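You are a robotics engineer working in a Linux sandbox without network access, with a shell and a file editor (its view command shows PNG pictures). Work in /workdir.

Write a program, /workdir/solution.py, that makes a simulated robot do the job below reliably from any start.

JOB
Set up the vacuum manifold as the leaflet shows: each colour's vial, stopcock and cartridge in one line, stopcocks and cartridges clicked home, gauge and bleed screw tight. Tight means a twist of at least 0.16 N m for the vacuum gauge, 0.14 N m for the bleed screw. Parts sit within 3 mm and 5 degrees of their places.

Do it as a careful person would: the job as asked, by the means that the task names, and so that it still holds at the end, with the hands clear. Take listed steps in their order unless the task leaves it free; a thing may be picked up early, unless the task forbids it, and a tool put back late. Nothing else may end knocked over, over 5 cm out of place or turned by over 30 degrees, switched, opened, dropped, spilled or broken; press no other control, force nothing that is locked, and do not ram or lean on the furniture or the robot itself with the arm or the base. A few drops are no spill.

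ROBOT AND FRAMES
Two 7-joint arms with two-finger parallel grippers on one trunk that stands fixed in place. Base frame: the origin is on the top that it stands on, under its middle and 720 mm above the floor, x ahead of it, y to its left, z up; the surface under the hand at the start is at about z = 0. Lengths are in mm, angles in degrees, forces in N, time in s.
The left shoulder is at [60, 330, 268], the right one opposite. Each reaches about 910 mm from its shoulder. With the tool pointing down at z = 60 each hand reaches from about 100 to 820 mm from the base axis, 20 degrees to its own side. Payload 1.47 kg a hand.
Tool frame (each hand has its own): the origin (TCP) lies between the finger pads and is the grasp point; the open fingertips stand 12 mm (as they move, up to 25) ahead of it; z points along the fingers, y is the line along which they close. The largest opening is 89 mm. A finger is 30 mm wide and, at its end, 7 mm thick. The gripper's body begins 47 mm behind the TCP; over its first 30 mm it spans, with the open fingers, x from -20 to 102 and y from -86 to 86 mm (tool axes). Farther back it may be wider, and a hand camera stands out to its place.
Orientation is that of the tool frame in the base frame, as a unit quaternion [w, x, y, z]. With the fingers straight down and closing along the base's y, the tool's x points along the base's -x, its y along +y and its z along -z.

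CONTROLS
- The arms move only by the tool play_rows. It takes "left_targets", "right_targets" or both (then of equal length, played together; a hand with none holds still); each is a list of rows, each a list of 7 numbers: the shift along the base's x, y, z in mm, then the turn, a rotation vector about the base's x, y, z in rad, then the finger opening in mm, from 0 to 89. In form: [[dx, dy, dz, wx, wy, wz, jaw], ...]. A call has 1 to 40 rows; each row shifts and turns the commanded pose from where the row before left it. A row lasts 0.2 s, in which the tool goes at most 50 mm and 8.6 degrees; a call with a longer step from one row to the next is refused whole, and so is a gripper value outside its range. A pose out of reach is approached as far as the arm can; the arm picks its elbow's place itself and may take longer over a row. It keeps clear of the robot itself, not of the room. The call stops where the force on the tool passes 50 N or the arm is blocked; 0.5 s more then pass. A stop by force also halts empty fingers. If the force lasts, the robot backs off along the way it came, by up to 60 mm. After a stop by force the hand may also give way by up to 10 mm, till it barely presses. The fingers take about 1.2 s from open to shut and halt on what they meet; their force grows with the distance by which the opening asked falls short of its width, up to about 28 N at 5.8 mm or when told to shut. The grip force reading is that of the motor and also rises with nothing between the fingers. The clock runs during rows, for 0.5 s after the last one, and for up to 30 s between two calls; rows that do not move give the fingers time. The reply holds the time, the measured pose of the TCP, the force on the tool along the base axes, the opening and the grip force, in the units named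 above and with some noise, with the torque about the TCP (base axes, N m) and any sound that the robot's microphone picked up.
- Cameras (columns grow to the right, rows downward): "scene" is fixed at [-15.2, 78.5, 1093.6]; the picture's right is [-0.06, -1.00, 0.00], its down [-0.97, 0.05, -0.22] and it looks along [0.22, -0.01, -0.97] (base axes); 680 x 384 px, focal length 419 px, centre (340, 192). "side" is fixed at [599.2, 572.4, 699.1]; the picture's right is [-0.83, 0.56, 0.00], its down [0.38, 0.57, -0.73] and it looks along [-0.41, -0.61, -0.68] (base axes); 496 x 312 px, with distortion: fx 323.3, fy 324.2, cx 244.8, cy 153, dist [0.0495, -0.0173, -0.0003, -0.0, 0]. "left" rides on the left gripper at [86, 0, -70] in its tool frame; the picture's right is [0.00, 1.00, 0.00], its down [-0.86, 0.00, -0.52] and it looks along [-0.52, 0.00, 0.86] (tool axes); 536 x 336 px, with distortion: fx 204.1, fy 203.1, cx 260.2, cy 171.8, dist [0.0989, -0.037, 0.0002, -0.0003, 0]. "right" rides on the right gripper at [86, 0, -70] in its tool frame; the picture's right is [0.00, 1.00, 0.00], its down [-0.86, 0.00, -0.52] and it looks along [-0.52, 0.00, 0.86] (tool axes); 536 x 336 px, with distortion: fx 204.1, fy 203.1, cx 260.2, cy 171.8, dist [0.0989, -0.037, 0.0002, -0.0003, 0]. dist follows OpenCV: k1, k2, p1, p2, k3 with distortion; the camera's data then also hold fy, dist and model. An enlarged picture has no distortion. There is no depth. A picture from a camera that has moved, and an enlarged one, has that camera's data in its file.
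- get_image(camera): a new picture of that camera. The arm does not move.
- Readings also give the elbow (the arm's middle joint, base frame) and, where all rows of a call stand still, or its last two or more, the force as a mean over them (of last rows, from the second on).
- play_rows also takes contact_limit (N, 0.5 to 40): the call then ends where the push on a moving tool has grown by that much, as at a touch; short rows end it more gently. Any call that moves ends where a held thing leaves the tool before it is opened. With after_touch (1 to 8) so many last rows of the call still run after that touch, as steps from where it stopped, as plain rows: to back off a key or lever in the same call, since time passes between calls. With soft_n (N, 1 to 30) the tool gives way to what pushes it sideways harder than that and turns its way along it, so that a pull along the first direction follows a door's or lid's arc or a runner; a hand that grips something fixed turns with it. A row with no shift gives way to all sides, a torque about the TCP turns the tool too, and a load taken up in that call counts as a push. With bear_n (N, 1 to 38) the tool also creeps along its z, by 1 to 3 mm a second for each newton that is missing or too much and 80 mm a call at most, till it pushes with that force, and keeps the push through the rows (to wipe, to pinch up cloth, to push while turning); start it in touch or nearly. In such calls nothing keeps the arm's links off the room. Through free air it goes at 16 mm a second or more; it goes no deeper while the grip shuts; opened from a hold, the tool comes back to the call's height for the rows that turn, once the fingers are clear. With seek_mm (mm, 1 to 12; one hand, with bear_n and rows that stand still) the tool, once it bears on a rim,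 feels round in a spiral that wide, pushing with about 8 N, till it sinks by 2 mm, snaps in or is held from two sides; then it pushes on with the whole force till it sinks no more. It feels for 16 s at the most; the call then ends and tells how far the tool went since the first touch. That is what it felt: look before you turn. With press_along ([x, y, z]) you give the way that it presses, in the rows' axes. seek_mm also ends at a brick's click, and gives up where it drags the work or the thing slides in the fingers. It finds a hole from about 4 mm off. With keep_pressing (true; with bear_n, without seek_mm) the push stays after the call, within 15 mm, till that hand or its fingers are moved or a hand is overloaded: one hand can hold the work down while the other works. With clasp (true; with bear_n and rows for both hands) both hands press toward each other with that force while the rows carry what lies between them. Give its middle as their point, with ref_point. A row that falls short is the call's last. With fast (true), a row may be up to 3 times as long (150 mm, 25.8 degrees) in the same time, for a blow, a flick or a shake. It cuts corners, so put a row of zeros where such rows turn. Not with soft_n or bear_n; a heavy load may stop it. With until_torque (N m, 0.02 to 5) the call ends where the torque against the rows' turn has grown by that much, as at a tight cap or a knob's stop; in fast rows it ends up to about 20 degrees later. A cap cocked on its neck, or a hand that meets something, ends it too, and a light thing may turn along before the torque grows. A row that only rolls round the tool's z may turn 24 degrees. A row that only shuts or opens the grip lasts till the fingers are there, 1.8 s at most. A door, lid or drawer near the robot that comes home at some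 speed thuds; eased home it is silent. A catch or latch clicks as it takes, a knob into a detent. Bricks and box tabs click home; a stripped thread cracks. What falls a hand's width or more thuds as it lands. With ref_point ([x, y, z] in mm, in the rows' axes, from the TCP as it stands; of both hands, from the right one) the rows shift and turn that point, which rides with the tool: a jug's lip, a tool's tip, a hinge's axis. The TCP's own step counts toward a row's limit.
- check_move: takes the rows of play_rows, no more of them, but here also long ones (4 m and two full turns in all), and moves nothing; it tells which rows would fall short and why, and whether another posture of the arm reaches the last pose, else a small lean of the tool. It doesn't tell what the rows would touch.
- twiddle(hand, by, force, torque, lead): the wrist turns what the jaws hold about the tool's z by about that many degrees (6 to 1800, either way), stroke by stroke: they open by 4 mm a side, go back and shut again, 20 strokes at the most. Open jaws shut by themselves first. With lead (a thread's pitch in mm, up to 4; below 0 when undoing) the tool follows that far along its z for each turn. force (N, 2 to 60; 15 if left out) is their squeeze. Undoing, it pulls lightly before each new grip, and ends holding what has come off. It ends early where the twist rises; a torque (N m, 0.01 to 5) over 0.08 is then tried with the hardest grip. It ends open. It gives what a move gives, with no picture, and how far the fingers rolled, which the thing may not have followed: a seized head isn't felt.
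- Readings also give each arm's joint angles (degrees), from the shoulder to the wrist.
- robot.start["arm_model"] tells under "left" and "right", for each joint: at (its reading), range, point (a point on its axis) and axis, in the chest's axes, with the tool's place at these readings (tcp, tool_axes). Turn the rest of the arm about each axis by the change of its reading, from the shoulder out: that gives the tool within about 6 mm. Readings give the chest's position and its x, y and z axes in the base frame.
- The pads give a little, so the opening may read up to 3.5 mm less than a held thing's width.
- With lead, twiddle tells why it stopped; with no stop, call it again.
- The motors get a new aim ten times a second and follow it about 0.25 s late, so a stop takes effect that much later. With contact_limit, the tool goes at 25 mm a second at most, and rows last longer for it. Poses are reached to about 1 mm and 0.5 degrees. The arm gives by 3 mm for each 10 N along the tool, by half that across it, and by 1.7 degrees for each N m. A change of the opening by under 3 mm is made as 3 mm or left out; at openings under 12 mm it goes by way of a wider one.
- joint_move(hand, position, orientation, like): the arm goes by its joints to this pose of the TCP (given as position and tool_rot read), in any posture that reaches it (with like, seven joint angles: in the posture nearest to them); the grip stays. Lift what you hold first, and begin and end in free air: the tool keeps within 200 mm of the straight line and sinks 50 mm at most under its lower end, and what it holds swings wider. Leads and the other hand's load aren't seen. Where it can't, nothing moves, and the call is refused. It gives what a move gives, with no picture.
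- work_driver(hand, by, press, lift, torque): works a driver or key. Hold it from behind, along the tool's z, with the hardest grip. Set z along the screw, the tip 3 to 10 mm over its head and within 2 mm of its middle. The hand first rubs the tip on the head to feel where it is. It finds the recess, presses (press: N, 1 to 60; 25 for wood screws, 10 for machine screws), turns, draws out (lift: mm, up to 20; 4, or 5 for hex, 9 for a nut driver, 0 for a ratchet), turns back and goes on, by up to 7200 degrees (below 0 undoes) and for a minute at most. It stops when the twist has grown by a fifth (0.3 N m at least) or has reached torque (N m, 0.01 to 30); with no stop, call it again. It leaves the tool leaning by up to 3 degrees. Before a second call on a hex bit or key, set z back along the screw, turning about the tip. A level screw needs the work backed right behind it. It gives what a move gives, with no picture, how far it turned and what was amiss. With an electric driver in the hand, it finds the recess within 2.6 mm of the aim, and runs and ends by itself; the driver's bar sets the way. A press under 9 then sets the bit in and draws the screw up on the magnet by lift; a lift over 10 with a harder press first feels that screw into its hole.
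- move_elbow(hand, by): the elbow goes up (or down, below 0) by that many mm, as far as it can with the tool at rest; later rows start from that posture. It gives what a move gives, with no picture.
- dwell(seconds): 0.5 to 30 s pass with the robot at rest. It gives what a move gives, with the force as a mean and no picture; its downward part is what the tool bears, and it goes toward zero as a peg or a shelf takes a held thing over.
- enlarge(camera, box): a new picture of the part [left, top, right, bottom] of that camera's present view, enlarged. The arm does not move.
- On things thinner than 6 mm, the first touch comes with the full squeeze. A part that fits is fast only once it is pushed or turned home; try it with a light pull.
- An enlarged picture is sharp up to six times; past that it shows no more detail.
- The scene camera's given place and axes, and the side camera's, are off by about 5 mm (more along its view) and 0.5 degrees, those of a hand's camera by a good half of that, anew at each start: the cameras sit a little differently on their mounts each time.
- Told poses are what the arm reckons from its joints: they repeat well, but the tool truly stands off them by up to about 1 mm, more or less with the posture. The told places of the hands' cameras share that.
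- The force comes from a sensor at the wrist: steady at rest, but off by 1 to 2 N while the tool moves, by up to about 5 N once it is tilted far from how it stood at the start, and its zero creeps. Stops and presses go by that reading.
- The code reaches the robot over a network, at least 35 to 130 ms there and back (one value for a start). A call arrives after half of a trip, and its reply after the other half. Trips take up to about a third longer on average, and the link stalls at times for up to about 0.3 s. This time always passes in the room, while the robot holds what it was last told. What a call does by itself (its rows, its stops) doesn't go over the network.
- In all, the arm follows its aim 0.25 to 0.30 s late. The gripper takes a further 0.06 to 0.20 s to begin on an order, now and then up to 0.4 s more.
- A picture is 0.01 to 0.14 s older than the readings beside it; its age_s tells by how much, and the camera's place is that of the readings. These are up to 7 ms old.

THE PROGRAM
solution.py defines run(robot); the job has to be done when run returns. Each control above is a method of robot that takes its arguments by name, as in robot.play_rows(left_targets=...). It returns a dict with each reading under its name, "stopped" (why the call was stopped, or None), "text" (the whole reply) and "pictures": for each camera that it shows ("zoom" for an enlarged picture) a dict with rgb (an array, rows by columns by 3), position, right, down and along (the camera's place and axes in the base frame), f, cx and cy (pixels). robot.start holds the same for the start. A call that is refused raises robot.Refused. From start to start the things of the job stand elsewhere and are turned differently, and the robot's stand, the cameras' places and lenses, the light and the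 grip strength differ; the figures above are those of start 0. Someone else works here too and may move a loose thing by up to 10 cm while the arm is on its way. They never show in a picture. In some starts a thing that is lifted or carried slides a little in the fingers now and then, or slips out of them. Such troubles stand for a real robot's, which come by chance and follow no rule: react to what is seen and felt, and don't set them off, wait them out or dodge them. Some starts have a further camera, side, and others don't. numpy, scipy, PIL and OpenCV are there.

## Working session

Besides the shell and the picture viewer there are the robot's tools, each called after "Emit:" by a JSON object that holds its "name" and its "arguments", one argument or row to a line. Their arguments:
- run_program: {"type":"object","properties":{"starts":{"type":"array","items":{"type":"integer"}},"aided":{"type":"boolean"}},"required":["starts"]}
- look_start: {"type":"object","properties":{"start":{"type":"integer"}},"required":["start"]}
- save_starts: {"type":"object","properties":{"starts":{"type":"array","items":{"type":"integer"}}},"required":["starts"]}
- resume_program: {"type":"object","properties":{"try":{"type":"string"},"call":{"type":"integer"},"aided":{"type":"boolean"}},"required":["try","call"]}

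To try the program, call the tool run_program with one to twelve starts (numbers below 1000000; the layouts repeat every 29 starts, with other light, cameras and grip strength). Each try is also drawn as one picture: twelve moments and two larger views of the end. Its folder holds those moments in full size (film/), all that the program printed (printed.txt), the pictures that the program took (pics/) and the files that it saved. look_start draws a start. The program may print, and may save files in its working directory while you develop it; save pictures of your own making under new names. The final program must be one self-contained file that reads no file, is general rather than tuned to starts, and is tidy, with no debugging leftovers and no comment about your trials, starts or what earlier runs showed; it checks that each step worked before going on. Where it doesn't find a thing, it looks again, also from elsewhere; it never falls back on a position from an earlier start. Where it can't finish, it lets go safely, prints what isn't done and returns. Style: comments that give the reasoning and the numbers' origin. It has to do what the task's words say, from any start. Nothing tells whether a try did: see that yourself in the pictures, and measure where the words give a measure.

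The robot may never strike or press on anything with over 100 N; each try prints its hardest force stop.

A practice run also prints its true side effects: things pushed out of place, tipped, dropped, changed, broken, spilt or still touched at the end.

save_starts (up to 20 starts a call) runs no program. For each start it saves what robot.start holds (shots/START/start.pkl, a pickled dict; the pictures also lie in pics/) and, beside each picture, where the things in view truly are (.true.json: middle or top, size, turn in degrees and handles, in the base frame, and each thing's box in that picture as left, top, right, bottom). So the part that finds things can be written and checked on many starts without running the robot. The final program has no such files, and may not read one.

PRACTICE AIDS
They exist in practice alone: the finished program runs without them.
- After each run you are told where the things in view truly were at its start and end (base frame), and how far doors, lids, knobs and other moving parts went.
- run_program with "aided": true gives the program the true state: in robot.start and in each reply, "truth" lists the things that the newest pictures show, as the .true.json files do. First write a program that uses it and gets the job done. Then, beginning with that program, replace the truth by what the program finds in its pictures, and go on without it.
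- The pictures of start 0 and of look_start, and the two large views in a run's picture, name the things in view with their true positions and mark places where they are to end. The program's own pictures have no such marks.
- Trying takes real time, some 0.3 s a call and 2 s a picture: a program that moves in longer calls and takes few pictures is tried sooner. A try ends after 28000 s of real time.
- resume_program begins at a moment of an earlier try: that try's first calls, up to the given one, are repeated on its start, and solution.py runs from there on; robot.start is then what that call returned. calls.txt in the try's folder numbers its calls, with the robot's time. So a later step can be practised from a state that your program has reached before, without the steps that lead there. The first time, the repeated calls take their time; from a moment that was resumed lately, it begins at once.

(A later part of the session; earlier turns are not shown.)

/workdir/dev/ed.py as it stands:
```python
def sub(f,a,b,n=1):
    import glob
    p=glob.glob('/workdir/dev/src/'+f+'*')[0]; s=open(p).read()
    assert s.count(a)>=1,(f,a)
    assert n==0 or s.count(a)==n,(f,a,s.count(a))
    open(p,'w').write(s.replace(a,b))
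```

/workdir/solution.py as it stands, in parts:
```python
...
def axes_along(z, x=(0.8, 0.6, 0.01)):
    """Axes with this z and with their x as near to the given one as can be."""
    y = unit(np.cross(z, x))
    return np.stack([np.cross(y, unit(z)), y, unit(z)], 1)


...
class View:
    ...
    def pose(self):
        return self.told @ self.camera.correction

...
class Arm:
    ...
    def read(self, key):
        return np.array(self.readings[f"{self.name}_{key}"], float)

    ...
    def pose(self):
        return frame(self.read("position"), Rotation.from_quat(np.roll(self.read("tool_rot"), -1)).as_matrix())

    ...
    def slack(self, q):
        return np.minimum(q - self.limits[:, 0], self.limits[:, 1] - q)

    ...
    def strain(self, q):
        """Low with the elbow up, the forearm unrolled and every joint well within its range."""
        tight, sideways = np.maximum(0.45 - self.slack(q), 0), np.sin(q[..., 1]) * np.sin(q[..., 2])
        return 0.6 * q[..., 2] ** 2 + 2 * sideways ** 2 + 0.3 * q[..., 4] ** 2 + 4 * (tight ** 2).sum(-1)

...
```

```bash
cd /workdir && sed -n 300,481p dev/src/04_robot.py && sed -n 193,373p dev/src/06_plan.py
```

```text
            q = q[np.argsort(np.abs(np.arange(count) - count / 2) % 4, kind="stable")]
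            # An end that lies close to something lowers the demands, but only in its own vicinity.
            away = np.stack([norm(q - start), norm(q - goal)], 1)
            need_gap = np.minimum((np.array(gaps) - 1 + 20 * away).min(1), margin)
            need_low = np.minimum((np.array(lows) - 3 + 60 * away).min(1), self.HIGH)
            return all(gap >= g and low >= h for (gap, low), g, h in
                       zip(self.sweep(q, outline, berth), need_gap, need_low))

        if clear(start, goal):
            return [goal]
        stations = [goal] + [q for end in (start, goal)
                             for q in self.stations(end, (start[6], goal[6]), count) if clear(q, q)]
        waiting = set(range(len(stations)))
        # What slips from the fingers bounces the farther, the higher it was carried.
        tolls = 0.3 + bool(self.load) * np.maximum(self.forward(np.array(stations))[0][:, 2, 3] - 180, 0) / 80

        def leg(way, k):
            yield norm(stations[k] - way[-1]) + norm(goal - stations[k]) - norm(goal - way[-1]) + tolls[k] * (k > 0)
            if k not in waiting or not clear(way[-1], stations[k]):
                return None
            waiting.remove(k)
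            way = way + [stations[k]]
            return [leg(way, j) for j in waiting] if k else SimpleNamespace(way=way[1:])

        plan = cheapest(leg([start], k) for k in range(1, len(stations)))
        return plan and plan.way

    def travel(self, goal):
        """Go to a posture. The other arm makes way where it comes near and holds nothing."""
        if not (self.other.load or self.other.parked):
            try:
                return self.take_route(goal, 60)
            except NoWay:
                self.other.park()
        self.take_route(goal)

    def take_route(self, goal, berth=10):
        """Follow a route, and work out another where the controller doesn't keep to it."""
        declined, target = [], self.forward(goal)[0]
        for _ in range(5):
            # A roomy way if there is one, or else a closer search for one that will just do.
            route = self.route(goal, berth, declined, 14, 12) or berth < 60 and self.route(goal, berth, declined, 7, 30)
            if not route:
                break
            missed = next((q for q in route if not self.swing(q)), goal)
            declined.append((self.joints, missed))
            if norm(place(inverse(target) @ self.pose, 100 * np.eye(3)) - 100 * np.eye(3)).max() < 10:
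                return
        raise NoWay(f"the {self.name} arm has no clear way")

    def swing(self, goal):
        """A joint move, in halves where it would stray more than joint_move allows; says whether
        the arm ended in about this posture."""
        start = self.joints
        way = self.forward(np.linspace(start, goal, 9))[0]
        tips, span = way[:, :3, 3], np.abs(goal - start).max()
        if (norm(tips - np.linspace(tips[0], tips[-1], 9)).max() > 150
                or tips[:, 2].min() < tips[[0, -1], 2].min() - 35):
            return self.swing((start + goal) / 2) and self.swing(goal)
        if span < 0.005:
            return True
        try:
            reply = self.call("joint_move", hand=self.name, position=tips[-1].tolist(),
                              orientation=np.roll(Rotation.from_matrix(way[-1, :3, :3]).as_quat(), 1).tolist(),
                              like=(np.degrees(goal) * self.signs).tolist())
            if reply["stopped"]:
                raise Setback(f"the {self.name} arm was stopped on its way: {reply['stopped']}")
        except NoWay:
            # What is refused whole often goes piece by piece. Rows go nearer to the robot than
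            # joint moves, but leave the elbow to the controller, so they serve only for a short way.
            note('REFUSED', self.name, np.degrees(start).round(), np.degrees(goal).round(), tips[-1], way[-1, :3, 2], 'other', np.degrees(self.other.joints).round())  # DEV
            if span > self.SHORT:
                return self.swing((start + goal) / 2) and self.swing(goal)
            if not self.reaches(*way[1:]):
                return False
            self.glide(*way[1:], step=45)
        return np.abs(self.joints - goal).max() < 0.45

    @property
    def parked(self):
        return norm(self.pose[:3, 3] - self.resting_place) < 20

    def park(self):
        """Swing out to the arm's own side, if there is a way."""
        options = [self.posture(frame(self.resting_place, pointing_down(yaw))) for yaw in range(0, 360, 45)]
        options = sorted((q for q in options if q is not None), key=lambda q: np.abs(q - self.joints).max() + self.strain(q))
        for q in options[:3]:
            with contextlib.suppress(NoWay):
                if not self.parked:
                    self.take_route(q)

    # -- moves along lines

    def rows(self, *goals, step=25, swivel=7):
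        """Rows that lead through these poses, none longer than step or turning more than swivel."""
        rows = []
        for start, goal in zip((self.pose,) + goals, goals):
            shift = goal[:3, 3] - start[:3, 3]
            twist = Rotation.from_matrix(goal[:3, :3] @ start[:3, :3].T).as_rotvec()
            count = int(max(norm(shift) / step, np.degrees(norm(twist)) / swivel)) + 1
            rows += [[*(shift / count).tolist(), *(twist / count).tolist(), float(self.opening)]] * count
        return rows

    def play(self, rows, **options):
        return self.call("play_rows", **{f"{self.name}_targets": rows}, **options)

    def reaches(self, *goals):
        """Whether the controller can take the tool through these poses on straight lines."""
        rows = self.rows(*goals, step=200, swivel=60)
        return "short" not in self.call("check_move", **{f"{self.name}_targets": rows})["text"]

    def glide(self, *goals, step=25):
        rows = self.rows(*goals, step=step)
        for k in range(0, len(rows), 40):
            reply = self.play(rows[k:k + 40])
            if reply["stopped"]:
                raise Setback(f"the {self.name} hand was stopped: {reply['stopped']}")

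    def approach(self, plan):
        """Come down a plan's way as far as its last pose but one, with the other arm well clear."""
        points = np.r_[self.forward(plan.posture)[1], place(plan.way[0], self.outline()[::5])]
        if not self.other.load and self.other.clearance_from(points) < 120:
            self.other.park()
        self.travel(plan.posture)
        if not self.reaches(*plan.way[1::-1]):
            raise NoWay(f"the {self.name} arm can't reach all the way")
        self.glide(plan.way[1])

    def withdraw(self):
        """Leave a tight place, upward or back along the tool, whichever leaves more room."""
        outline, way = self.outline(), [self.pose]

        def gap(tool):
            return self.room.distance(place(tool, outline)).min()

        while len(way) < 14 and (gap(way[-1]) < 14 or place(way[-1], outline)[:, 2].min() < 50):
            steps = [shifted(way[-1], 14 * unit(Z - k * way[0][:3, 2])) for k in (0, 1, 1000)]
            gaps = [min(gap(step), 8) - 0.3 * k for k, step in enumerate(steps)]
            way.append(steps[np.argmax(gaps)])
        if way[1:]:
            self.glide(*way[1:])

    def feel(self, goal, limit=4):
        """Go gently till something is touched; gives how far from the goal the tool stopped.

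        A stop takes 0.25 s to act, so the last 10 mm, where a touch is likely, are taken slowly.
        """
        step = goal[:3, 3] - self.pose[:3, 3]
        last = unit(step) * min(norm(step), 10)
        rows = self.rows(shifted(goal, -last), step=max(4, norm(step) / 30))
        self.play(rows + [[*(last / 6).tolist(), 0, 0, 0, float(self.opening)]] * 6, contact_limit=limit)
        return norm(goal[:3, 3] - self.pose[:3, 3])

    def nudge(self, step):
        self.play([[*np.asarray(step, float).tolist(), 0, 0, 0, float(self.opening)]])

    def press(self, force, unloaded, **options):
        """Creep straight down till the hand bears this force; gives what the replies said.

        The hand gives way to a side force of a third of that, so a chamfer can guide the part in.
        """
        text = ""
        for _ in range(4):
            reply = self.play([[0, 0, 0, 0, 0, 0, float(self.opening)]] * 10, bear_n=force,
                              press_along=[0, 0, -1], **(options or dict(soft_n=max(force / 3, 2))))
            text += reply["text"]
            if (self.read("ft_force") - unloaded)[2] > 0.7 * force or reply["stopped"]:
                break
        return text

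    def ease(self, unloaded):
        """Take a push off again, or the hand would spring forward on letting go."""
        for _ in range(3):
            force = self.read("ft_force") - unloaded
            if force[2] < 2.5:
                break
            self.nudge((force - Z) * (0.1, 0.1, 0.25))      # a little under the arm's give, in mm per N

    def set_fingers(self, opening):
        self.opening = min(opening, 89)
        self.play([[0, 0, 0, 0, 0, 0, float(self.opening)]])

    def picking(self, part, aside=False):
        """The best way to pick the part up where it lies, with what has to follow; or None."""
        pose, axis = part.pose, part.pose[:3, 2]
        standing, floor = abs(axis[2]) > 0.95, max(place(pose, part.skin)[:, 2].min(), 0)
        plain = top_hold(part, 180, part.head)
        setters = [] if aside else [arm for arm in self.arms if part.kind == "lid"
                                    or self.seating(arm, part, plain.grip, plain.width)]

        def by_direction(key, closing):
            if abs(closing[2]) > 0.44:      # beyond 26 degrees the lower finger can't get round the part
                return None
            ahead = turn(closing, key[1]) @ unit(closing * closing[2] - Z)
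            yield (angle(ahead, -Z) / 28) ** 2 + 3 * abs(closing[2])
            axes, slant = np.stack([np.cross(closing, ahead), closing, ahead], 1), angle(ahead, -axis)
            along = abs(closing @ axis)
            # A part that is held askew may twist in the fingers, the more so the less square it is.
            uses = [("lay aside", 8 + 4 * along * np.sqrt(1.001 - along ** 2), self.arms)]
            if along < 0.05 and slant < self.slant_limit(part):
                uses.append(("set in", slant / 20, setters))
            if along < 0.05 and slant > 60:
                # Over a short part the other hand comes close, so keep the body and the camera from it.
                cramped = (max(90 - slant, 0) / 5 + 0.3 * (axes[:, 0] @ axis > 0)) * (part.length < 40)
                uses.append(("pass", 1.5 + cramped, [arm.other for arm in setters]))
            return [by_use(key, axes, margin, *use) for use in uses if use[2] for margin in (ROOMY, 3.5)]

        def by_use(key, axes, margin, use, cost, arms):
            yield cost + 0.2 * (ROOMY - margin)
            # The pads' middle is tried along the axis or, where they close askew, across the part.
            if abs(axes[:, 1] @ axis) < 0.05:
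                width, span = part.grips[-1][2], part.length / 2 + 14
                anchors = place(pose, part.stem + (part.length / 2 + np.arange(-1, 1, 0.05)[:, None] * span) * Z)
            else:
                width = part.length
                anchors = place(pose, part.spot * Z) + np.arange(-14, 15, 2)[:, None] * unit(np.cross(axes[:, 1], Z))
            # The pads reach up to 10 mm past the axis, and stay 1.2 mm over what the part rests on.
            sag = 15 * abs(axes[2, 0]) + (width / 2 + margin + 7) * abs(axes[2, 1])
            past = np.minimum((anchors[:, 2:] - floor - 1.2 - sag) / -axes[2, 2], 10)
            return [by_place((*key, k), axes, margin, use, arms, tips)
                    for k, tips in enumerate(anchors + past * axes[:, 2])]

        def by_place(key, axes, margin, use, arms, tips):
            held = hold(part, pose[:3, :3].T @ axes, place(inverse(pose), tips))
            if held is None or (use == "pass" and held.bare < 8):
                return None
            yield 0.15 * (10 - held.contact)
            yield sum(p is part and angle(g[:3, 2], held.grip[:3, 2]) < 5 and norm((g - held.grip)[:3, 3]) < 6
                      for p, g in self.poor_grips)
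            if use == "set in" or standing and axis[2] > 0:
                yield 0.1 * abs(held.depth - part.head)
            else:       # near its middle, and with room over its top for the other hand
                yield 0.02 * abs(part.length - held.bare - held.depth)
                yield 0.3 * (part.head + 2.5 - held.bare) * (use == "pass")
            tool, opening = pose @ inverse(held.grip), min(held.width + 2 * margin, 88)
            hand, points = hand_shape(opening)
            if self.clearance(tool, points, part) < 0.8 or hand.distance(place(held.grip, part.skin[::3])).min() < 1:
                return None
            way, gap = self.way_out(tool, points, part, -65 * axes[:, 2])
            gap = min(gap, self.clearance(shifted(tool, LIFT * Z * standing), points, part))
            if gap < 0.8:
                return None
            yield 0.4 * (6 - gap) + 1.0 * (gap < 2)
            sight = np.linspace(part.middle, place(way[1], CAMERA_PLACE), 20)[2:]
            yield 0.6 * (self.room.distance(sight, (part,)).min() < 3)
            plan = dict(use=use, grip=held.grip, width=held.width, opening=opening, way=way)
            return [by_arm(key, SimpleNamespace(arm=arm, **plan)) for arm in arms]

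        def by_arm(key, plan):
            arm = plan.arm
            yield self.distrust(part, arm, plan.way[0]) + (arm.side * pose[1, 3] < 0) * min(abs(pose[1, 3]) / 500, 0.2)
            q = self.postures(arm, plan.way)
            if q is None:
                return None
            plan.posture = q[0]
            yield arm.strain(q[-1]) - 0.5
            if plan.use != "lay aside":
                work = self.seating if plan.use == "set in" else self.meeting
                alike = key[1:] if standing and len(part.spins) > 1 else key     # round parts have no heading
                sequel = self.once((arm, part, plan.use, alike), lambda: work(arm, part, plan.grip, plan.width))
                if sequel is None:
                    return None
                yield 0.5 * (sequel.cost - 2)
            return plan

        if standing:
            rolls = {"lid": (90, 270), "stopcock": range(0, 360, 90)}.get(part.kind, range(0, 360, 15))
            closings = [turn(axis, roll) @ pose[:3, 0] for roll in rolls]
        else:
            # Across the axis. Where a wall leaves no room for that: end to end or, if stubby, any way.
            across = unit(np.cross(axis, Z))
            closings = [turn(axis, roll) @ across for roll in range(0, 360, 9)] + [axis, -axis]
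            closings += [turn(Z, yaw) @ across for yaw in range(0, 360, 15) if yaw % 90 and part.length < 40]
        return cheapest(by_direction((k, pitch), closing) for k, closing in enumerate(closings) for pitch in PITCHES)

    def raking(self, part):
        """How the shut fingers can push the part out of a place too tight for a grip; or None.

        They come up behind it, alongside whatever is in the way, and then push the way their
        back faces. The hand leans ahead, like a hoe, or to one side, to stay off the obstacle.
        """
        (hand, points), skin = hand_shape(0), place(part.pose, part.skin[::7])
        ends = place(part.pose, np.outer((0.5, 0.2, 0.8) if part.length > 40 else 0.55, part.length * Z)) * (1, 1, 0)

        def by_push(aim, ahead):
            # The part has to have a free way, to where there is more room, and best goes straight.
            path = self.room.distance(aim + 8 * Z + np.outer(range(0, 71, 7), ahead), (part,), 60)
            if path.min() < min(path[0] - 1, 12):
                return None
            yield (60 - path[-1]) / 12 + abs(np.cross(ahead, aim - ends[0])[2]) / 12
            return [by_hand(aim, ahead, *choice) for choice in itertools.product(
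                (0, 20, 35, -20), (0, 12, -12, 24, -24), (1, -1), (0.5, 0.25, 0.75, 0.08, 0.92))]

        def by_hand(aim, ahead, lean, tilt, flip, along):
            yield (abs(lean) + 2 * abs(tilt)) / 40 + 2 * abs(along - 0.5)
            sideways = np.cross(Z, ahead)
            axes = turn(sideways, lean) @ turn(ahead, tilt) @ axes_along(-Z, flip * sideways)
            # Only the stretch of the fingertips' edge that is under 6 mm high gets a hold.
            edge = np.outer(np.arange(-15, 15.1), axes[:, 0]) + finger_reach(0) * axes[:, 2] + 7 * ahead
            edge = edge[edge[:, 2] < edge[:, 2].min() + 4.5]
            touch = frame((aim - edge[int(along * len(edge))]) * (1, 1, 0) + (1.5 - (points @ axes[2]).min()) * Z, axes)
            sweep = [touch, shifted(touch, 55 * ahead)]
            if any(self.clearance(shifted(touch, k * ahead), points, part) < 1.5 for k in (0, 55, 18, 36)):
                return None
            return [by_start(sweep, ahead, slant) for slant in (0, 25, -25)]

        def by_start(sweep, ahead, slant):
            yield abs(slant) / 60
            for back in range(8, 70, 6):
                start = shifted(sweep[0], -back * turn(Z, slant) @ ahead)
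                if self.clearance(start, points, part) < 1.5:
                    return None
                if hand.distance(place(inverse(start), skin)).min() > 3:
                    break
            way, gap = self.way_out(start, points, part, -65 * start[:3, 2])
            if gap < 1.5:
                return None
            yield 0.4 * (6 - gap)
            return [by_arm(SimpleNamespace(arm=arm, way=way, sweep=sweep)) for arm in self.arms]

        def by_arm(plan):
            yield self.distrust(part, plan.arm, plan.way[0])
            q = self.postures(plan.arm, plan.way)
            if q is None or plan.arm.posture(plan.sweep[1], q[-1]) is None:
                return None
            plan.posture = q[0]
            yield plan.arm.strain(q[-1]) - 0.5
            return plan

        if skin[:, 2].min() < 3:        # on the bench itself, not in a holder
            return cheapest(by_push(aim, turn(Z, heading) @ X) for aim in ends for heading in range(0, 360, 15))
        return None

    def staging(self, arm):
        """Where the arm can lay its load down: on a clear patch that both hands reach. Or None."""
        part, points = arm.load, hand_shape(min(arm.gap + 2 * ROOMY, 89))[1]
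        skin = place(arm.grip, part.skin[::3])
        # Lean the tool so that the part comes as near to a rest as it can.
        lean = min(range(-55, 56), key=lambda k: abs(k) / 20 + min(
            abs(angle(pointing_down(0, k) @ arm.grip[:3, 2], Z) - angle(axes[:, 2], Z))
            for axes, height in part.rests if height >= 0))

        def by_spot(spot):
            yield norm(spot - (320, 0, 0)) / 250 + (110 - self.room.distance(spot[None], (part,), 110)[0]) / 25
            yield (220 - min(a.base.distance(spot) for a in self.arms)) / 50      # the arms are cramped there
            return [by_yaw(spot, yaw) for yaw in range(0, 360, 45)]

        def by_yaw(spot, yaw):
            axes = pointing_down(yaw, lean)
            lowest = min((skin @ axes[2]).min(), (points @ axes[2]).min() - 1)
            tool = frame((spot - axes @ skin.mean(0)) * (1, 1, 0) - lowest * Z, axes)
            way, gap = self.way_out(tool, np.r_[points, skin], part, 60 * Z)
            if gap < 6:
                return None
            yield 0.1 * (20 - gap) + self.distrust(part, arm, tool)
            q = self.postures(arm, way)
            if q is None:
                return None
            yield arm.strain(q[-1]) - 0.5 + 0.1 * np.abs(q[0] - arm.joints).max()
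            return SimpleNamespace(way=way, posture=q[0], spare=place(tool, points)[:, 2].min() - 1)

        spots = np.array(list(itertools.product(range(160, 521, 30), range(-300, 301, 30), [8])), float)
        return cheapest(map(by_spot, spots))
```

```bash
cd /workdir && cat dev/src/07_job.py
```

```text
# ---------------------------------------------------------------------------------------------
# The job
# ---------------------------------------------------------------------------------------------

LIGHT_PUSH = 5      # well over the force sensor's error
FIRM_PUSH = 22      # the push fits click home at 10 to 15 N
PITCH = 0.9         # about that of both threads, which take three to six turns


def caught(part, width, gap):
    """Whether the fingers have stopped on the part. The pads give by up to 3.5 mm, and they may
    miss a stopcock's lever and close on its 13 mm body."""
    return (13 if part.kind == "stopcock" else width) - 4 < gap < width + 2


def centred(part, grip, gap):
    """The grip with the part's stem where the shut pads leave it: midway, but for a lever."""
    offset = -np.sign(grip[1, 0]) * max(gap - 13, 0) / 2 * (part.kind == "stopcock")
    return shifted(grip, (offset - place(grip, part.stem + part.length * Z)[1]) * Y)


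class Job:
    def __init__(self, robot):
        room, readings = Room(), dict(robot.start)
        self.arms = left, right = [Arm(robot, name, room, readings) for name in ("left", "right")]
        left.other, right.other = right, left
        self.room, self.scout = room, Scout(room, self.arms)
        self.planner = Planner(self.scout)
        self.attempt = None     # the part, arm and tool pose now being tried
        self.slack = set()      # the screws that have been set in but aren't yet tight
        self.misses = 0         # how often the present grip has let its part down

    def holder(self, part):
        return next((arm for arm in self.arms if arm.load is part), None)

    def undone(self, parts):
        return [p for p in parts if p not in self.scout.home or p in self.slack]

    # -- single stages

    def pick(self, part, aside=False):
        scout = self.scout
        before = part.pose
        side = 0 if before is None else before[1, 3]
        scout.examine(part, min(self.arms, key=lambda arm: -arm.side * side))
        offset = (part.pose - scout.seat(part, 0))[:3, 3]
        if part in self.slack and norm(offset[:2]) < 4 and abs(offset[2]) < part.mouth:
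            return scout.home.add(part)     # it is in its port after all, and would take the lid along
        self.planner.known.clear()
        plan = self.planner.picking(part, aside)
        tries = sum(p is part and norm((tool[:3, 3] - part.middle)[:2]) < 45 for p, _, tool in self.planner.failures)
        if plan is None or tries % 3 == 2:
            raking = self.planner.raking(part)
            if raking:
                return self.rake(part, raking)
        if plan is None:
            return self.make_room(part, aside)
        note('PICK', part.name, plan.arm.name, plan.use, 'cost', plan.cost, 'tool', plan.way[0], 'w', plan.width, plan.opening, 'grip', plan.grip, error(part, part.pose))  # DEV
        arm, pose = plan.arm, part.pose
        self.attempt = part, arm, plan.way[0]
        arm.set_fingers(plan.opening)
        arm.approach(plan)
        # A last look, with this arm's own error in it, also shows if the part was moved meanwhile.
        round_ = abs(pose[2, 2]) > 0.95 and len(part.spins) > 1
        seen = scout.track(part, [arm.camera.look(part.middle, 2 * part.shape.radius + 60)],
                           (5, 5, 0.05, 0.05, 0.05, 0.05 if round_ else 8), 0.4)
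        tool = part.pose @ inverse(plan.grip)
        # Where something spoils the view from here, it must do that the part has twice been found there.
        stayed = before is not None and norm(before[:3, 3] - pose[:3, 3]) < 2 and self.planner.distrust(*self.attempt)
        if norm(tool[:3, 3] - plan.way[0][:3, 3]) > 3.5 or not (seen or stayed):
            raise Setback(f"the {part.name} isn't where it was")
        arm.glide(tool @ frame(-55 * Z))
        short = arm.feel(tool)
        if short > 3:
            raise Setback(f"the fingers met something on their way to the {part.name}")
        arm.set_fingers(0)
        # A part that was met askew may turn square to the pads.
        if not (caught(part, plan.width, arm.gap) or (plan.use == "lay aside" and arm.gap > 9)):
            arm.set_fingers(plan.opening)
            raise Setback(f"the fingers didn't get the {part.name} right")
        arm.load, arm.grip, part.pose = part, inverse(arm.pose) @ part.pose, None
        arm.grip[1, 3] = plan.grip[1, 3]
        if plan.use != "lay aside":
            arm.grip = centred(part, arm.grip, arm.gap)
        self.misses = 2 * (plan.use == "lay aside")
        arm.withdraw()

    def rake(self, part, plan):
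        arm = plan.arm
        note('RAKE', part.name, arm.name, 'cost', plan.cost, plan.way[0], *plan.sweep)  # DEV
        self.attempt = part, arm, plan.way[0]
        arm.set_fingers(0)
        arm.approach(plan)
        if arm.feel(plan.way[0]) > 3 or any(arm.feel(goal, 6) > 10 for goal in plan.sweep):
            raise Setback(f"the fingers met something while they pushed the {part.name} clear")
        part.pose = shifted(part.pose, 1.15 * (plan.sweep[1] - plan.sweep[0])[:3, 3])
        self.planner.failures.append(self.attempt)      # should the part have stayed, push another way
        arm.withdraw()

    def make_room(self, part, aside):
        """No grip fits: lay the nearest loose neighbour aside."""
        near = [p for p in self.scout.loose() if p is not part and p.pose is not None
                and p.distance(part.middle) < part.shape.radius + 50]
        if aside or not near:
            raise Setback(f"the fingers have no room at the {part.name}")
        self.pick(min(near, key=lambda p: p.distance(part.middle)), aside=True)

    def lay_aside(self, arm):
        part, plan = arm.load, self.planner.staging(arm)
        if plan is None:
            raise Setback(f"there is no room to lay the {part.name} down")
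        note('ASIDE', part.name, arm.name, plan.way[0])  # DEV
        self.planner.poor_grips.append((part, arm.grip))
        self.attempt = part, arm, plan.way[0]
        arm.approach(plan)
        unloaded = arm.read("ft_force")
        # A part that touches down aslant swivels flat between the pads as the hand goes on down.
        arm.feel(shifted(plan.way[0], -3 * Z), 8)
        if plan.spare > 5:
            arm.feel(shifted(plan.way[0], -plan.spare * Z), max(8 - (arm.read("ft_force") - unloaded)[2], 1))
        arm.ease(unloaded)
        self.let_go(arm, arm.pose @ arm.grip)

    def let_go(self, arm, pose, margin=ROOMY):
        arm.load.pose, arm.load = pose, None
        arm.set_fingers(arm.gap + 2 * margin)
        arm.withdraw()

    def pass_over(self, giver, plan):
        scout, part, taker, held = self.scout, giver.load, giver.other, plan.held
        note('PASS', part.name, giver.name, plan.tool, 'cost', plan.cost, 'grip', held.grip)  # DEV
        self.attempt = part, giver, plan.tool
        taker.set_fingers(held.width + 2 * ROOMY)
        giver.travel(plan.postures[0])
        taker.travel(plan.postures[1])
        start, views = taker.pose, [scout.look_at_load(giver, giver)]
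        try:
            for ahead in (25, 0):
                views.insert(0, scout.look_at_load(taker, giver))
                if scout.fit_grip(giver, views) is None:
                    raise Setback(f"the {part.name} isn't seen in the hand")
                goal = self.planner.taking(giver, held)
                if goal is None or not taker.reaches(goal @ frame(-ahead * Z)):
                    raise Setback(f"the other hand can't get at the {part.name}")
                taker.glide(goal @ frame(-25 * Z))
            if taker.feel(goal) > 2.5:
                raise Setback(f"the hands met before the {part.name} was reached")
            grip = inverse(taker.pose) @ giver.pose @ giver.grip
            taker.set_fingers(0)
            if not caught(part, held.width, taker.gap):
                raise Setback(f"the other hand didn't get the {part.name} right")
        except Setback:
            taker.set_fingers(held.width + 2 * ROOMY)
            taker.glide(start)
            raise
        # The pads set the part square to them.
        axes, top = axes_along(grip[:3, 2] * (1, 0, 1), grip[:3, 0]), part.length * Z
        grip = frame(place(grip, top) - axes @ top, axes)
        taker.load, taker.grip, giver.load, self.misses = part, centred(part, grip, taker.gap), None, 0
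        giver.set_fingers(giver.gap + 2 * ROOMY)
        giver.glide(giver.pose @ frame(-80 * Z))
        giver.park()

    def set_in(self, arm, plan):
        scout, part = self.scout, arm.load
        note('SET', part.name, arm.name, plan.way[0], 'cost', plan.cost)  # DEV
        self.attempt = part, arm, plan.way[0]
        arm.approach(plan)
        if part is scout.lid:       # held over the tank, it would hide the rings
            arm.glide(shifted(arm.pose, 10 * Z - 70 * scout.tank.pose[:3, 1]))
        scout.follow(arm, place(scout.seat(part, 0), part.mouth * Z if part is not scout.lid else -45 * Z))
        scout.check_grip(arm)
        seat = scout.seat(part, plan.spin)
        tool = seat @ inverse(arm.grip)
        if angle(tool[:3, 2], plan.way[0][:3, 2]) > 5 or norm(tool[:3, 3] - plan.way[0][:3, 3]) > 12:
            note('SLID', part.name)  # DEV
            return      # it has slid in the fingers; the next stage plans for the grip as it is now

        def tip():
            return (arm.pose @ arm.grip)[:3, 3] - seat[:3, 3]

        arm.glide(shifted(tool, plan.way[1][:3, 3] - plan.way[0][:3, 3]))
        arm.call("dwell", seconds=0.5)
        unloaded = arm.read("ft_force")
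        if arm.feel(shifted(tool, (part.mouth + 4) * Z)) > 3:
            raise Setback(f"something is in the way of the {part.name}")
        arm.nudge(-tip() * (1, 1, 0))
        # A cartridge's tip is a close fit. The bleed screw's thread stops it 5 mm short of its seat.
        heard = arm.press(12 if part.kind == "cartridge" else LIGHT_PUSH, unloaded)
        entered = 6.2 if part.kind == "bleed" else min(part.mouth - 3, 4.5)
        note('  light', part.kind, tip())  # DEV
        if tip()[2] > entered and "snap" not in heard:      # it may be on the hole's rim
            # Under what it takes to click, since a stopcock turns as it feels round.
            heard += arm.press(7 if part.kind == "stopcock" else 9, unloaded, seek_mm=4)
            note('  seek', part.kind, tip())  # DEV
        done = tip()[2] < entered
        if part.kind == "stopcock" and "snap" not in heard:
            arm.ease(unloaded)
            self.aim_lever(arm, seat)
        if part.kind in ("stopcock", "cartridge"):
            for _ in range(2):
                if "snap" not in heard and tip()[2] < part.mouth:
                    heard += arm.press(FIRM_PUSH, unloaded)
                    note('  firm', part.kind, tip())  # DEV
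            done = "snap" in heard
        arm.ease(unloaded)
        if not (done or (part.kind not in ("vial", "lid") and self.holds_fast(arm, seat[:3, 3]))):
            raise Setback(f"the {part.name} didn't go in")
        if part.kind == "vial":
            self.stand_up(arm)
        if part.kind in TORQUES:
            self.slack.add(part)
        scout.home.add(part)
        self.let_go(arm, seat, plan.margin)
        if part.kind in ("vial", "lid"):
            self.confirm(arm, part)
        else: arm.camera.look(part.middle, 150); note('HOME', part.name, error(part, seat))  # DEV

    def holds_fast(self, arm, port):
        """Whether a part that seems not to be in is in after all; it would carry the lid off.

        The wrist hardly feels so light a load, so rise by 10 mm and see if the lid comes along.
        """
        start, before = arm.pose, self.scout.sight_manifold(arm.camera.look(port, 170))
        arm.glide(shifted(start, 10 * Z), step=3)
        after = self.scout.sight_manifold(arm.camera.look(port, 170))
        note('  HOLDS', before, after)  # DEV
        if before is None or (after is not None and norm(place(after @ inverse(before), port) - port) < 3):
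            return False
        arm.glide(start, step=2)
        return True

    def aim_lever(self, arm, seat):
        """A stopcock clicks home at any turn, and it may have turned while it found its port."""
        for allowed in (1, 1.5, 2, 2.5):        # degrees; the hand turns to within a half
            pose = self.scout.fit_lever(arm, arm.pose @ arm.grip, [self.scout.look_at_load(arm, arm)])
            arm.grip, lever = inverse(arm.pose) @ pose, seat[:3, :3].T @ pose[:3, 0]
            off = np.degrees(np.arctan2(lever[1], lever[0]))
            note('  lever', off)  # DEV
            if abs(off) < allowed:
                return
            arm.glide(*turned_copies(arm.pose, Z, [-off], arm.grip[:3, 3]))
        raise Setback(f"the lever of the {arm.load.name} doesn't come straight")

    def stand_up(self, arm):
        """Only its ring holds a vial, so it stays at whatever slant it is let go."""
        for _ in range(2):
            score, pose = self.scout.fit_in_ring(arm.load, [self.scout.look_at_load(arm, arm)])
            if score < IN_RING or angle(pose[:3, 2], Z) < 2.5:
                return
            arm.grip = inverse(arm.pose) @ pose
            upright = frame(self.scout.seat(arm.load, 0)[:3, 3] + Z / 2, axes_along(Z, pose[:3, 0]))
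            note('STAND UP', arm.load.name)  # DEV
            arm.glide(upright @ inverse(arm.grip))

    def tighten(self, part):
        """Turn a screw in by a good three turns at most, from a fresh grip that is deep and central."""
        scout, held = self.scout, top_hold(part, 90, part.head)
        plans = [(self.planner.seating(arm, part, held.grip, held.width), arm) for arm in self.arms]
        plans = [(plan.cost + norm(arm.pose[:3, 3] - part.middle) / 500, plan, arm) for plan, arm in plans if plan]
        if not plans:
            raise Setback(f"neither hand can get at the {part.name}")
        _, plan, arm = min(plans, key=lambda p: p[0])
        note('TIGHTEN', part.name, arm.name, plan.way[0], 'cost', plan.cost)  # DEV
        self.attempt = part, arm, plan.way[0]
        arm.set_fingers(held.width + 2 * ROOMY)
        arm.approach(plan)
        scout.follow(arm, part.middle)
        tool = scout.seat(part, plan.spin) @ inverse(held.grip)
        arm.glide(shifted(tool, plan.way[1][:3, 3] - plan.way[0][:3, 3]))
        if arm.feel(tool) > 3:
            raise Setback(f"the fingers met something on their way to the {part.name}")
        arm.set_fingers(0)
        if not caught(part, held.width, arm.gap):
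            arm.set_fingers(held.width + 2 * ROOMY)
            scout.home.remove(part)
            raise Setback(f"the {part.name} isn't in its port")
        reply = arm.call("twiddle", hand=arm.name, by=1200, force=15, torque=TORQUES[part.kind], lead=PITCH)
        arm.opening = arm.gap
        if "rose to the torque" in reply["text"]:
            self.slack.remove(part)
        arm.withdraw()

    def confirm(self, arm, part):
        """See that a vial or the lid sits right; the other parts click, or come tight."""
        scout, seat = self.scout, part.pose
        view = arm.camera.look(part.middle, 2 * part.shape.radius + 60)
        if part.kind == "vial":
            score, part.pose = scout.fit_in_ring(part, [view])
            right = score > IN_RING and angle(part.pose[:3, 2], Z) < 3.5
        else:
            right = scout.track(part, [view], (3, 3, 0.05, 0.05, 0.05, 1), 0.35) and norm((part.pose - seat)[:3, 3]) < 3
        note('CONFIRM', part.name, right)  # DEV
        if not right:
            scout.home.remove(part)
            raise Setback(f"the {part.name} doesn't sit right")
        part.pose = seat

    # -- the whole

    def advance(self, part):
        """Bring the part one stage nearer to its place."""
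        planner = self.planner
        planner.known.clear()
        arm = next((arm for arm in self.arms if arm.load), None)
        if arm is None:
            return self.tighten(part) if part in self.scout.home else self.pick(part)
        if arm.load is part and self.misses < 2:
            seating = planner.seating(arm, part, arm.grip, arm.gap)
            if seating:
                return self.set_in(arm, seating)
            meeting = angle(arm.grip[:3, 2], -Z) > 55 and planner.meeting(arm, part, arm.grip, arm.gap)
            if meeting:
                return self.pass_over(arm, meeting)
        self.lay_aside(arm)

    def recover(self, setback):
        """After a setback: see whether the load is still there, and get into free air."""
        print(setback)
        note('SETBACK', setback)  # DEV
        if self.attempt and setback.blame:
            self.planner.failures.append(self.attempt)
        self.misses += setback.blame
        for arm in self.arms:
            if arm.load:
                arm.set_fingers(0)
                if arm.gap < 5:     # it has slipped out: start to look for it under the hand
                    note('DROPPED', arm.load.name, arm.pose)  # DEV
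                    arm.load.pose, arm.load = levelled(arm.pose @ arm.grip, 0), None
                    arm.call("dwell", seconds=2)
            try:
                arm.withdraw()
            except Setback as further:
                print(further)

    def do_step(self, parts):
        """Set these parts in, those with most room first; says whether all are home."""
        scout, stages = self.scout, dict.fromkeys(parts, 0)

        def crowding(part):
            return 0 if part.pose is None else -self.room.distance(part.middle[None], (part, *scout.holders), 150)[0]

        while True:
            # A part takes three stages, or five if it is laid aside first. The rest is for setbacks.
            waiting = [p for p in self.undone(parts) if stages[p] < 24]
            if not waiting:
                return not self.undone(parts)
            part = min(waiting, key=lambda p: (not self.holder(p), stages[p] // 6, p not in self.slack, crowding(p)))
            stages[part] += 1
            self.attempt = None
            try:
                self.advance(part)
            except Setback as setback:
                stages[part] += 1
                self.recover(setback)

    def clear_away(self):
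        for arm in self.arms:
            try:
                if arm.load:
                    self.planner.known.clear()
                    self.lay_aside(arm)
                arm.withdraw()
                arm.park()
            except Setback as setback:
                print(setback)

    def look_around(self):
        for _ in range(3):
            try:
                return self.scout.survey()
            except Setback as setback:
                self.recover(setback)
        return False

    def work(self):
        scout = self.scout
        if self.look_around():
            for kinds in (("vial",), ("lid",), ("gauge", "bleed"), ("stopcock",), ("cartridge",)):
                if not self.do_step([p for p in scout.parts + [scout.lid] if p.kind in kinds]):
                    break
        self.clear_away()
        missing = [p.name for p in self.undone(scout.parts + [scout.lid])]
        print("Not done: " + ", ".join(missing) if missing else "The manifold is set up.")


def run(robot):
    Job(robot).work()
```

```bash
cd /workdir && cat dev/ed.py && cat dev/build.py && python - <<'E'
import sys; sys.path.insert(0,'dev')
from ed import sub
sub('06', """            yield 0.6 * (giver.strain(ours[0]) + taker.strain(theirs[1]) - 1.6)
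""", """            yield 0.6 * (giver.strain(ours[0]) + taker.strain(theirs[1]) - 1.6)
            yield 4 * (0.45 - taker.slack(theirs[1]).min())     # it has to adapt to how the part really sits
""")
sub('01', """axes_along(Z, pose[:3, 0]))



def cheapest""", """axes_along(Z, pose[:3, 0]))


def cheapest""")
E
python dev/build.py final && python -m pyflakes solution.py; wc solution.py; awk 'length>120' solution.py | wc -l; grep -n -E "note\(|trace\(|error\(|keep_truth|DEV|truth" solution.py; python - <<'E'
import re
s=open('/workdir/solution.py').read()
print([s[:m.start()].count('\n')+1 for m in re.finditer(r'\n\n\n\n',s)])
print([s[:m.start()].count('\n')+1 for m in re.finditer(r'\n\n\n    ',s)])
E
```

```text
def sub(f,a,b,n=1):
    import glob
    p=glob.glob('/workdir/dev/src/'+f+'*')[0]; s=open(p).read()
    assert s.count(a)>=1,(f,a)
    assert n==0 or s.count(a)==n,(f,a,s.count(a))
    open(p,'w').write(s.replace(a,b))
"""build.py [final] [extra files...] -> /workdir/solution.py"""
import sys,glob,re
def source(final=False,extra=(),upto=None):
    out=[]
    for f in sorted(glob.glob('/workdir/dev/src/*.py'))+list(extra):
        if upto and f.split('/')[-1][:2].isdigit() and int(f.split('/')[-1][:2])>upto: continue
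        out.append(open(f).read())
    s=''.join(out)
    if final:
        s=re.sub(r'(?ms)^[ ]*# DEV<.*?# DEV>\n','',s)
        s=re.sub(r'(?m)^.*# DEV$\n','',s)
        s=re.sub(r'\n{4,}','\n\n\n',s).rstrip()+'\n'
    return s
def load(upto=None):
    import types
    src=source(upto=upto); open('/tmp/sol_dev.py','w').write(src)
    m=types.ModuleType('sol'); exec(compile(src,'/tmp/sol_dev.py','exec'),m.__dict__); return m
if __name__=='__main__':
    a=sys.argv[1:]; final='final' in a
    open('/workdir/solution.py','w').write(source(final,[x for x in a if x!='final']))
  2351  15962 124909 solution.py
5
[]
[1496]
python3.13: No module named pyflakes
```

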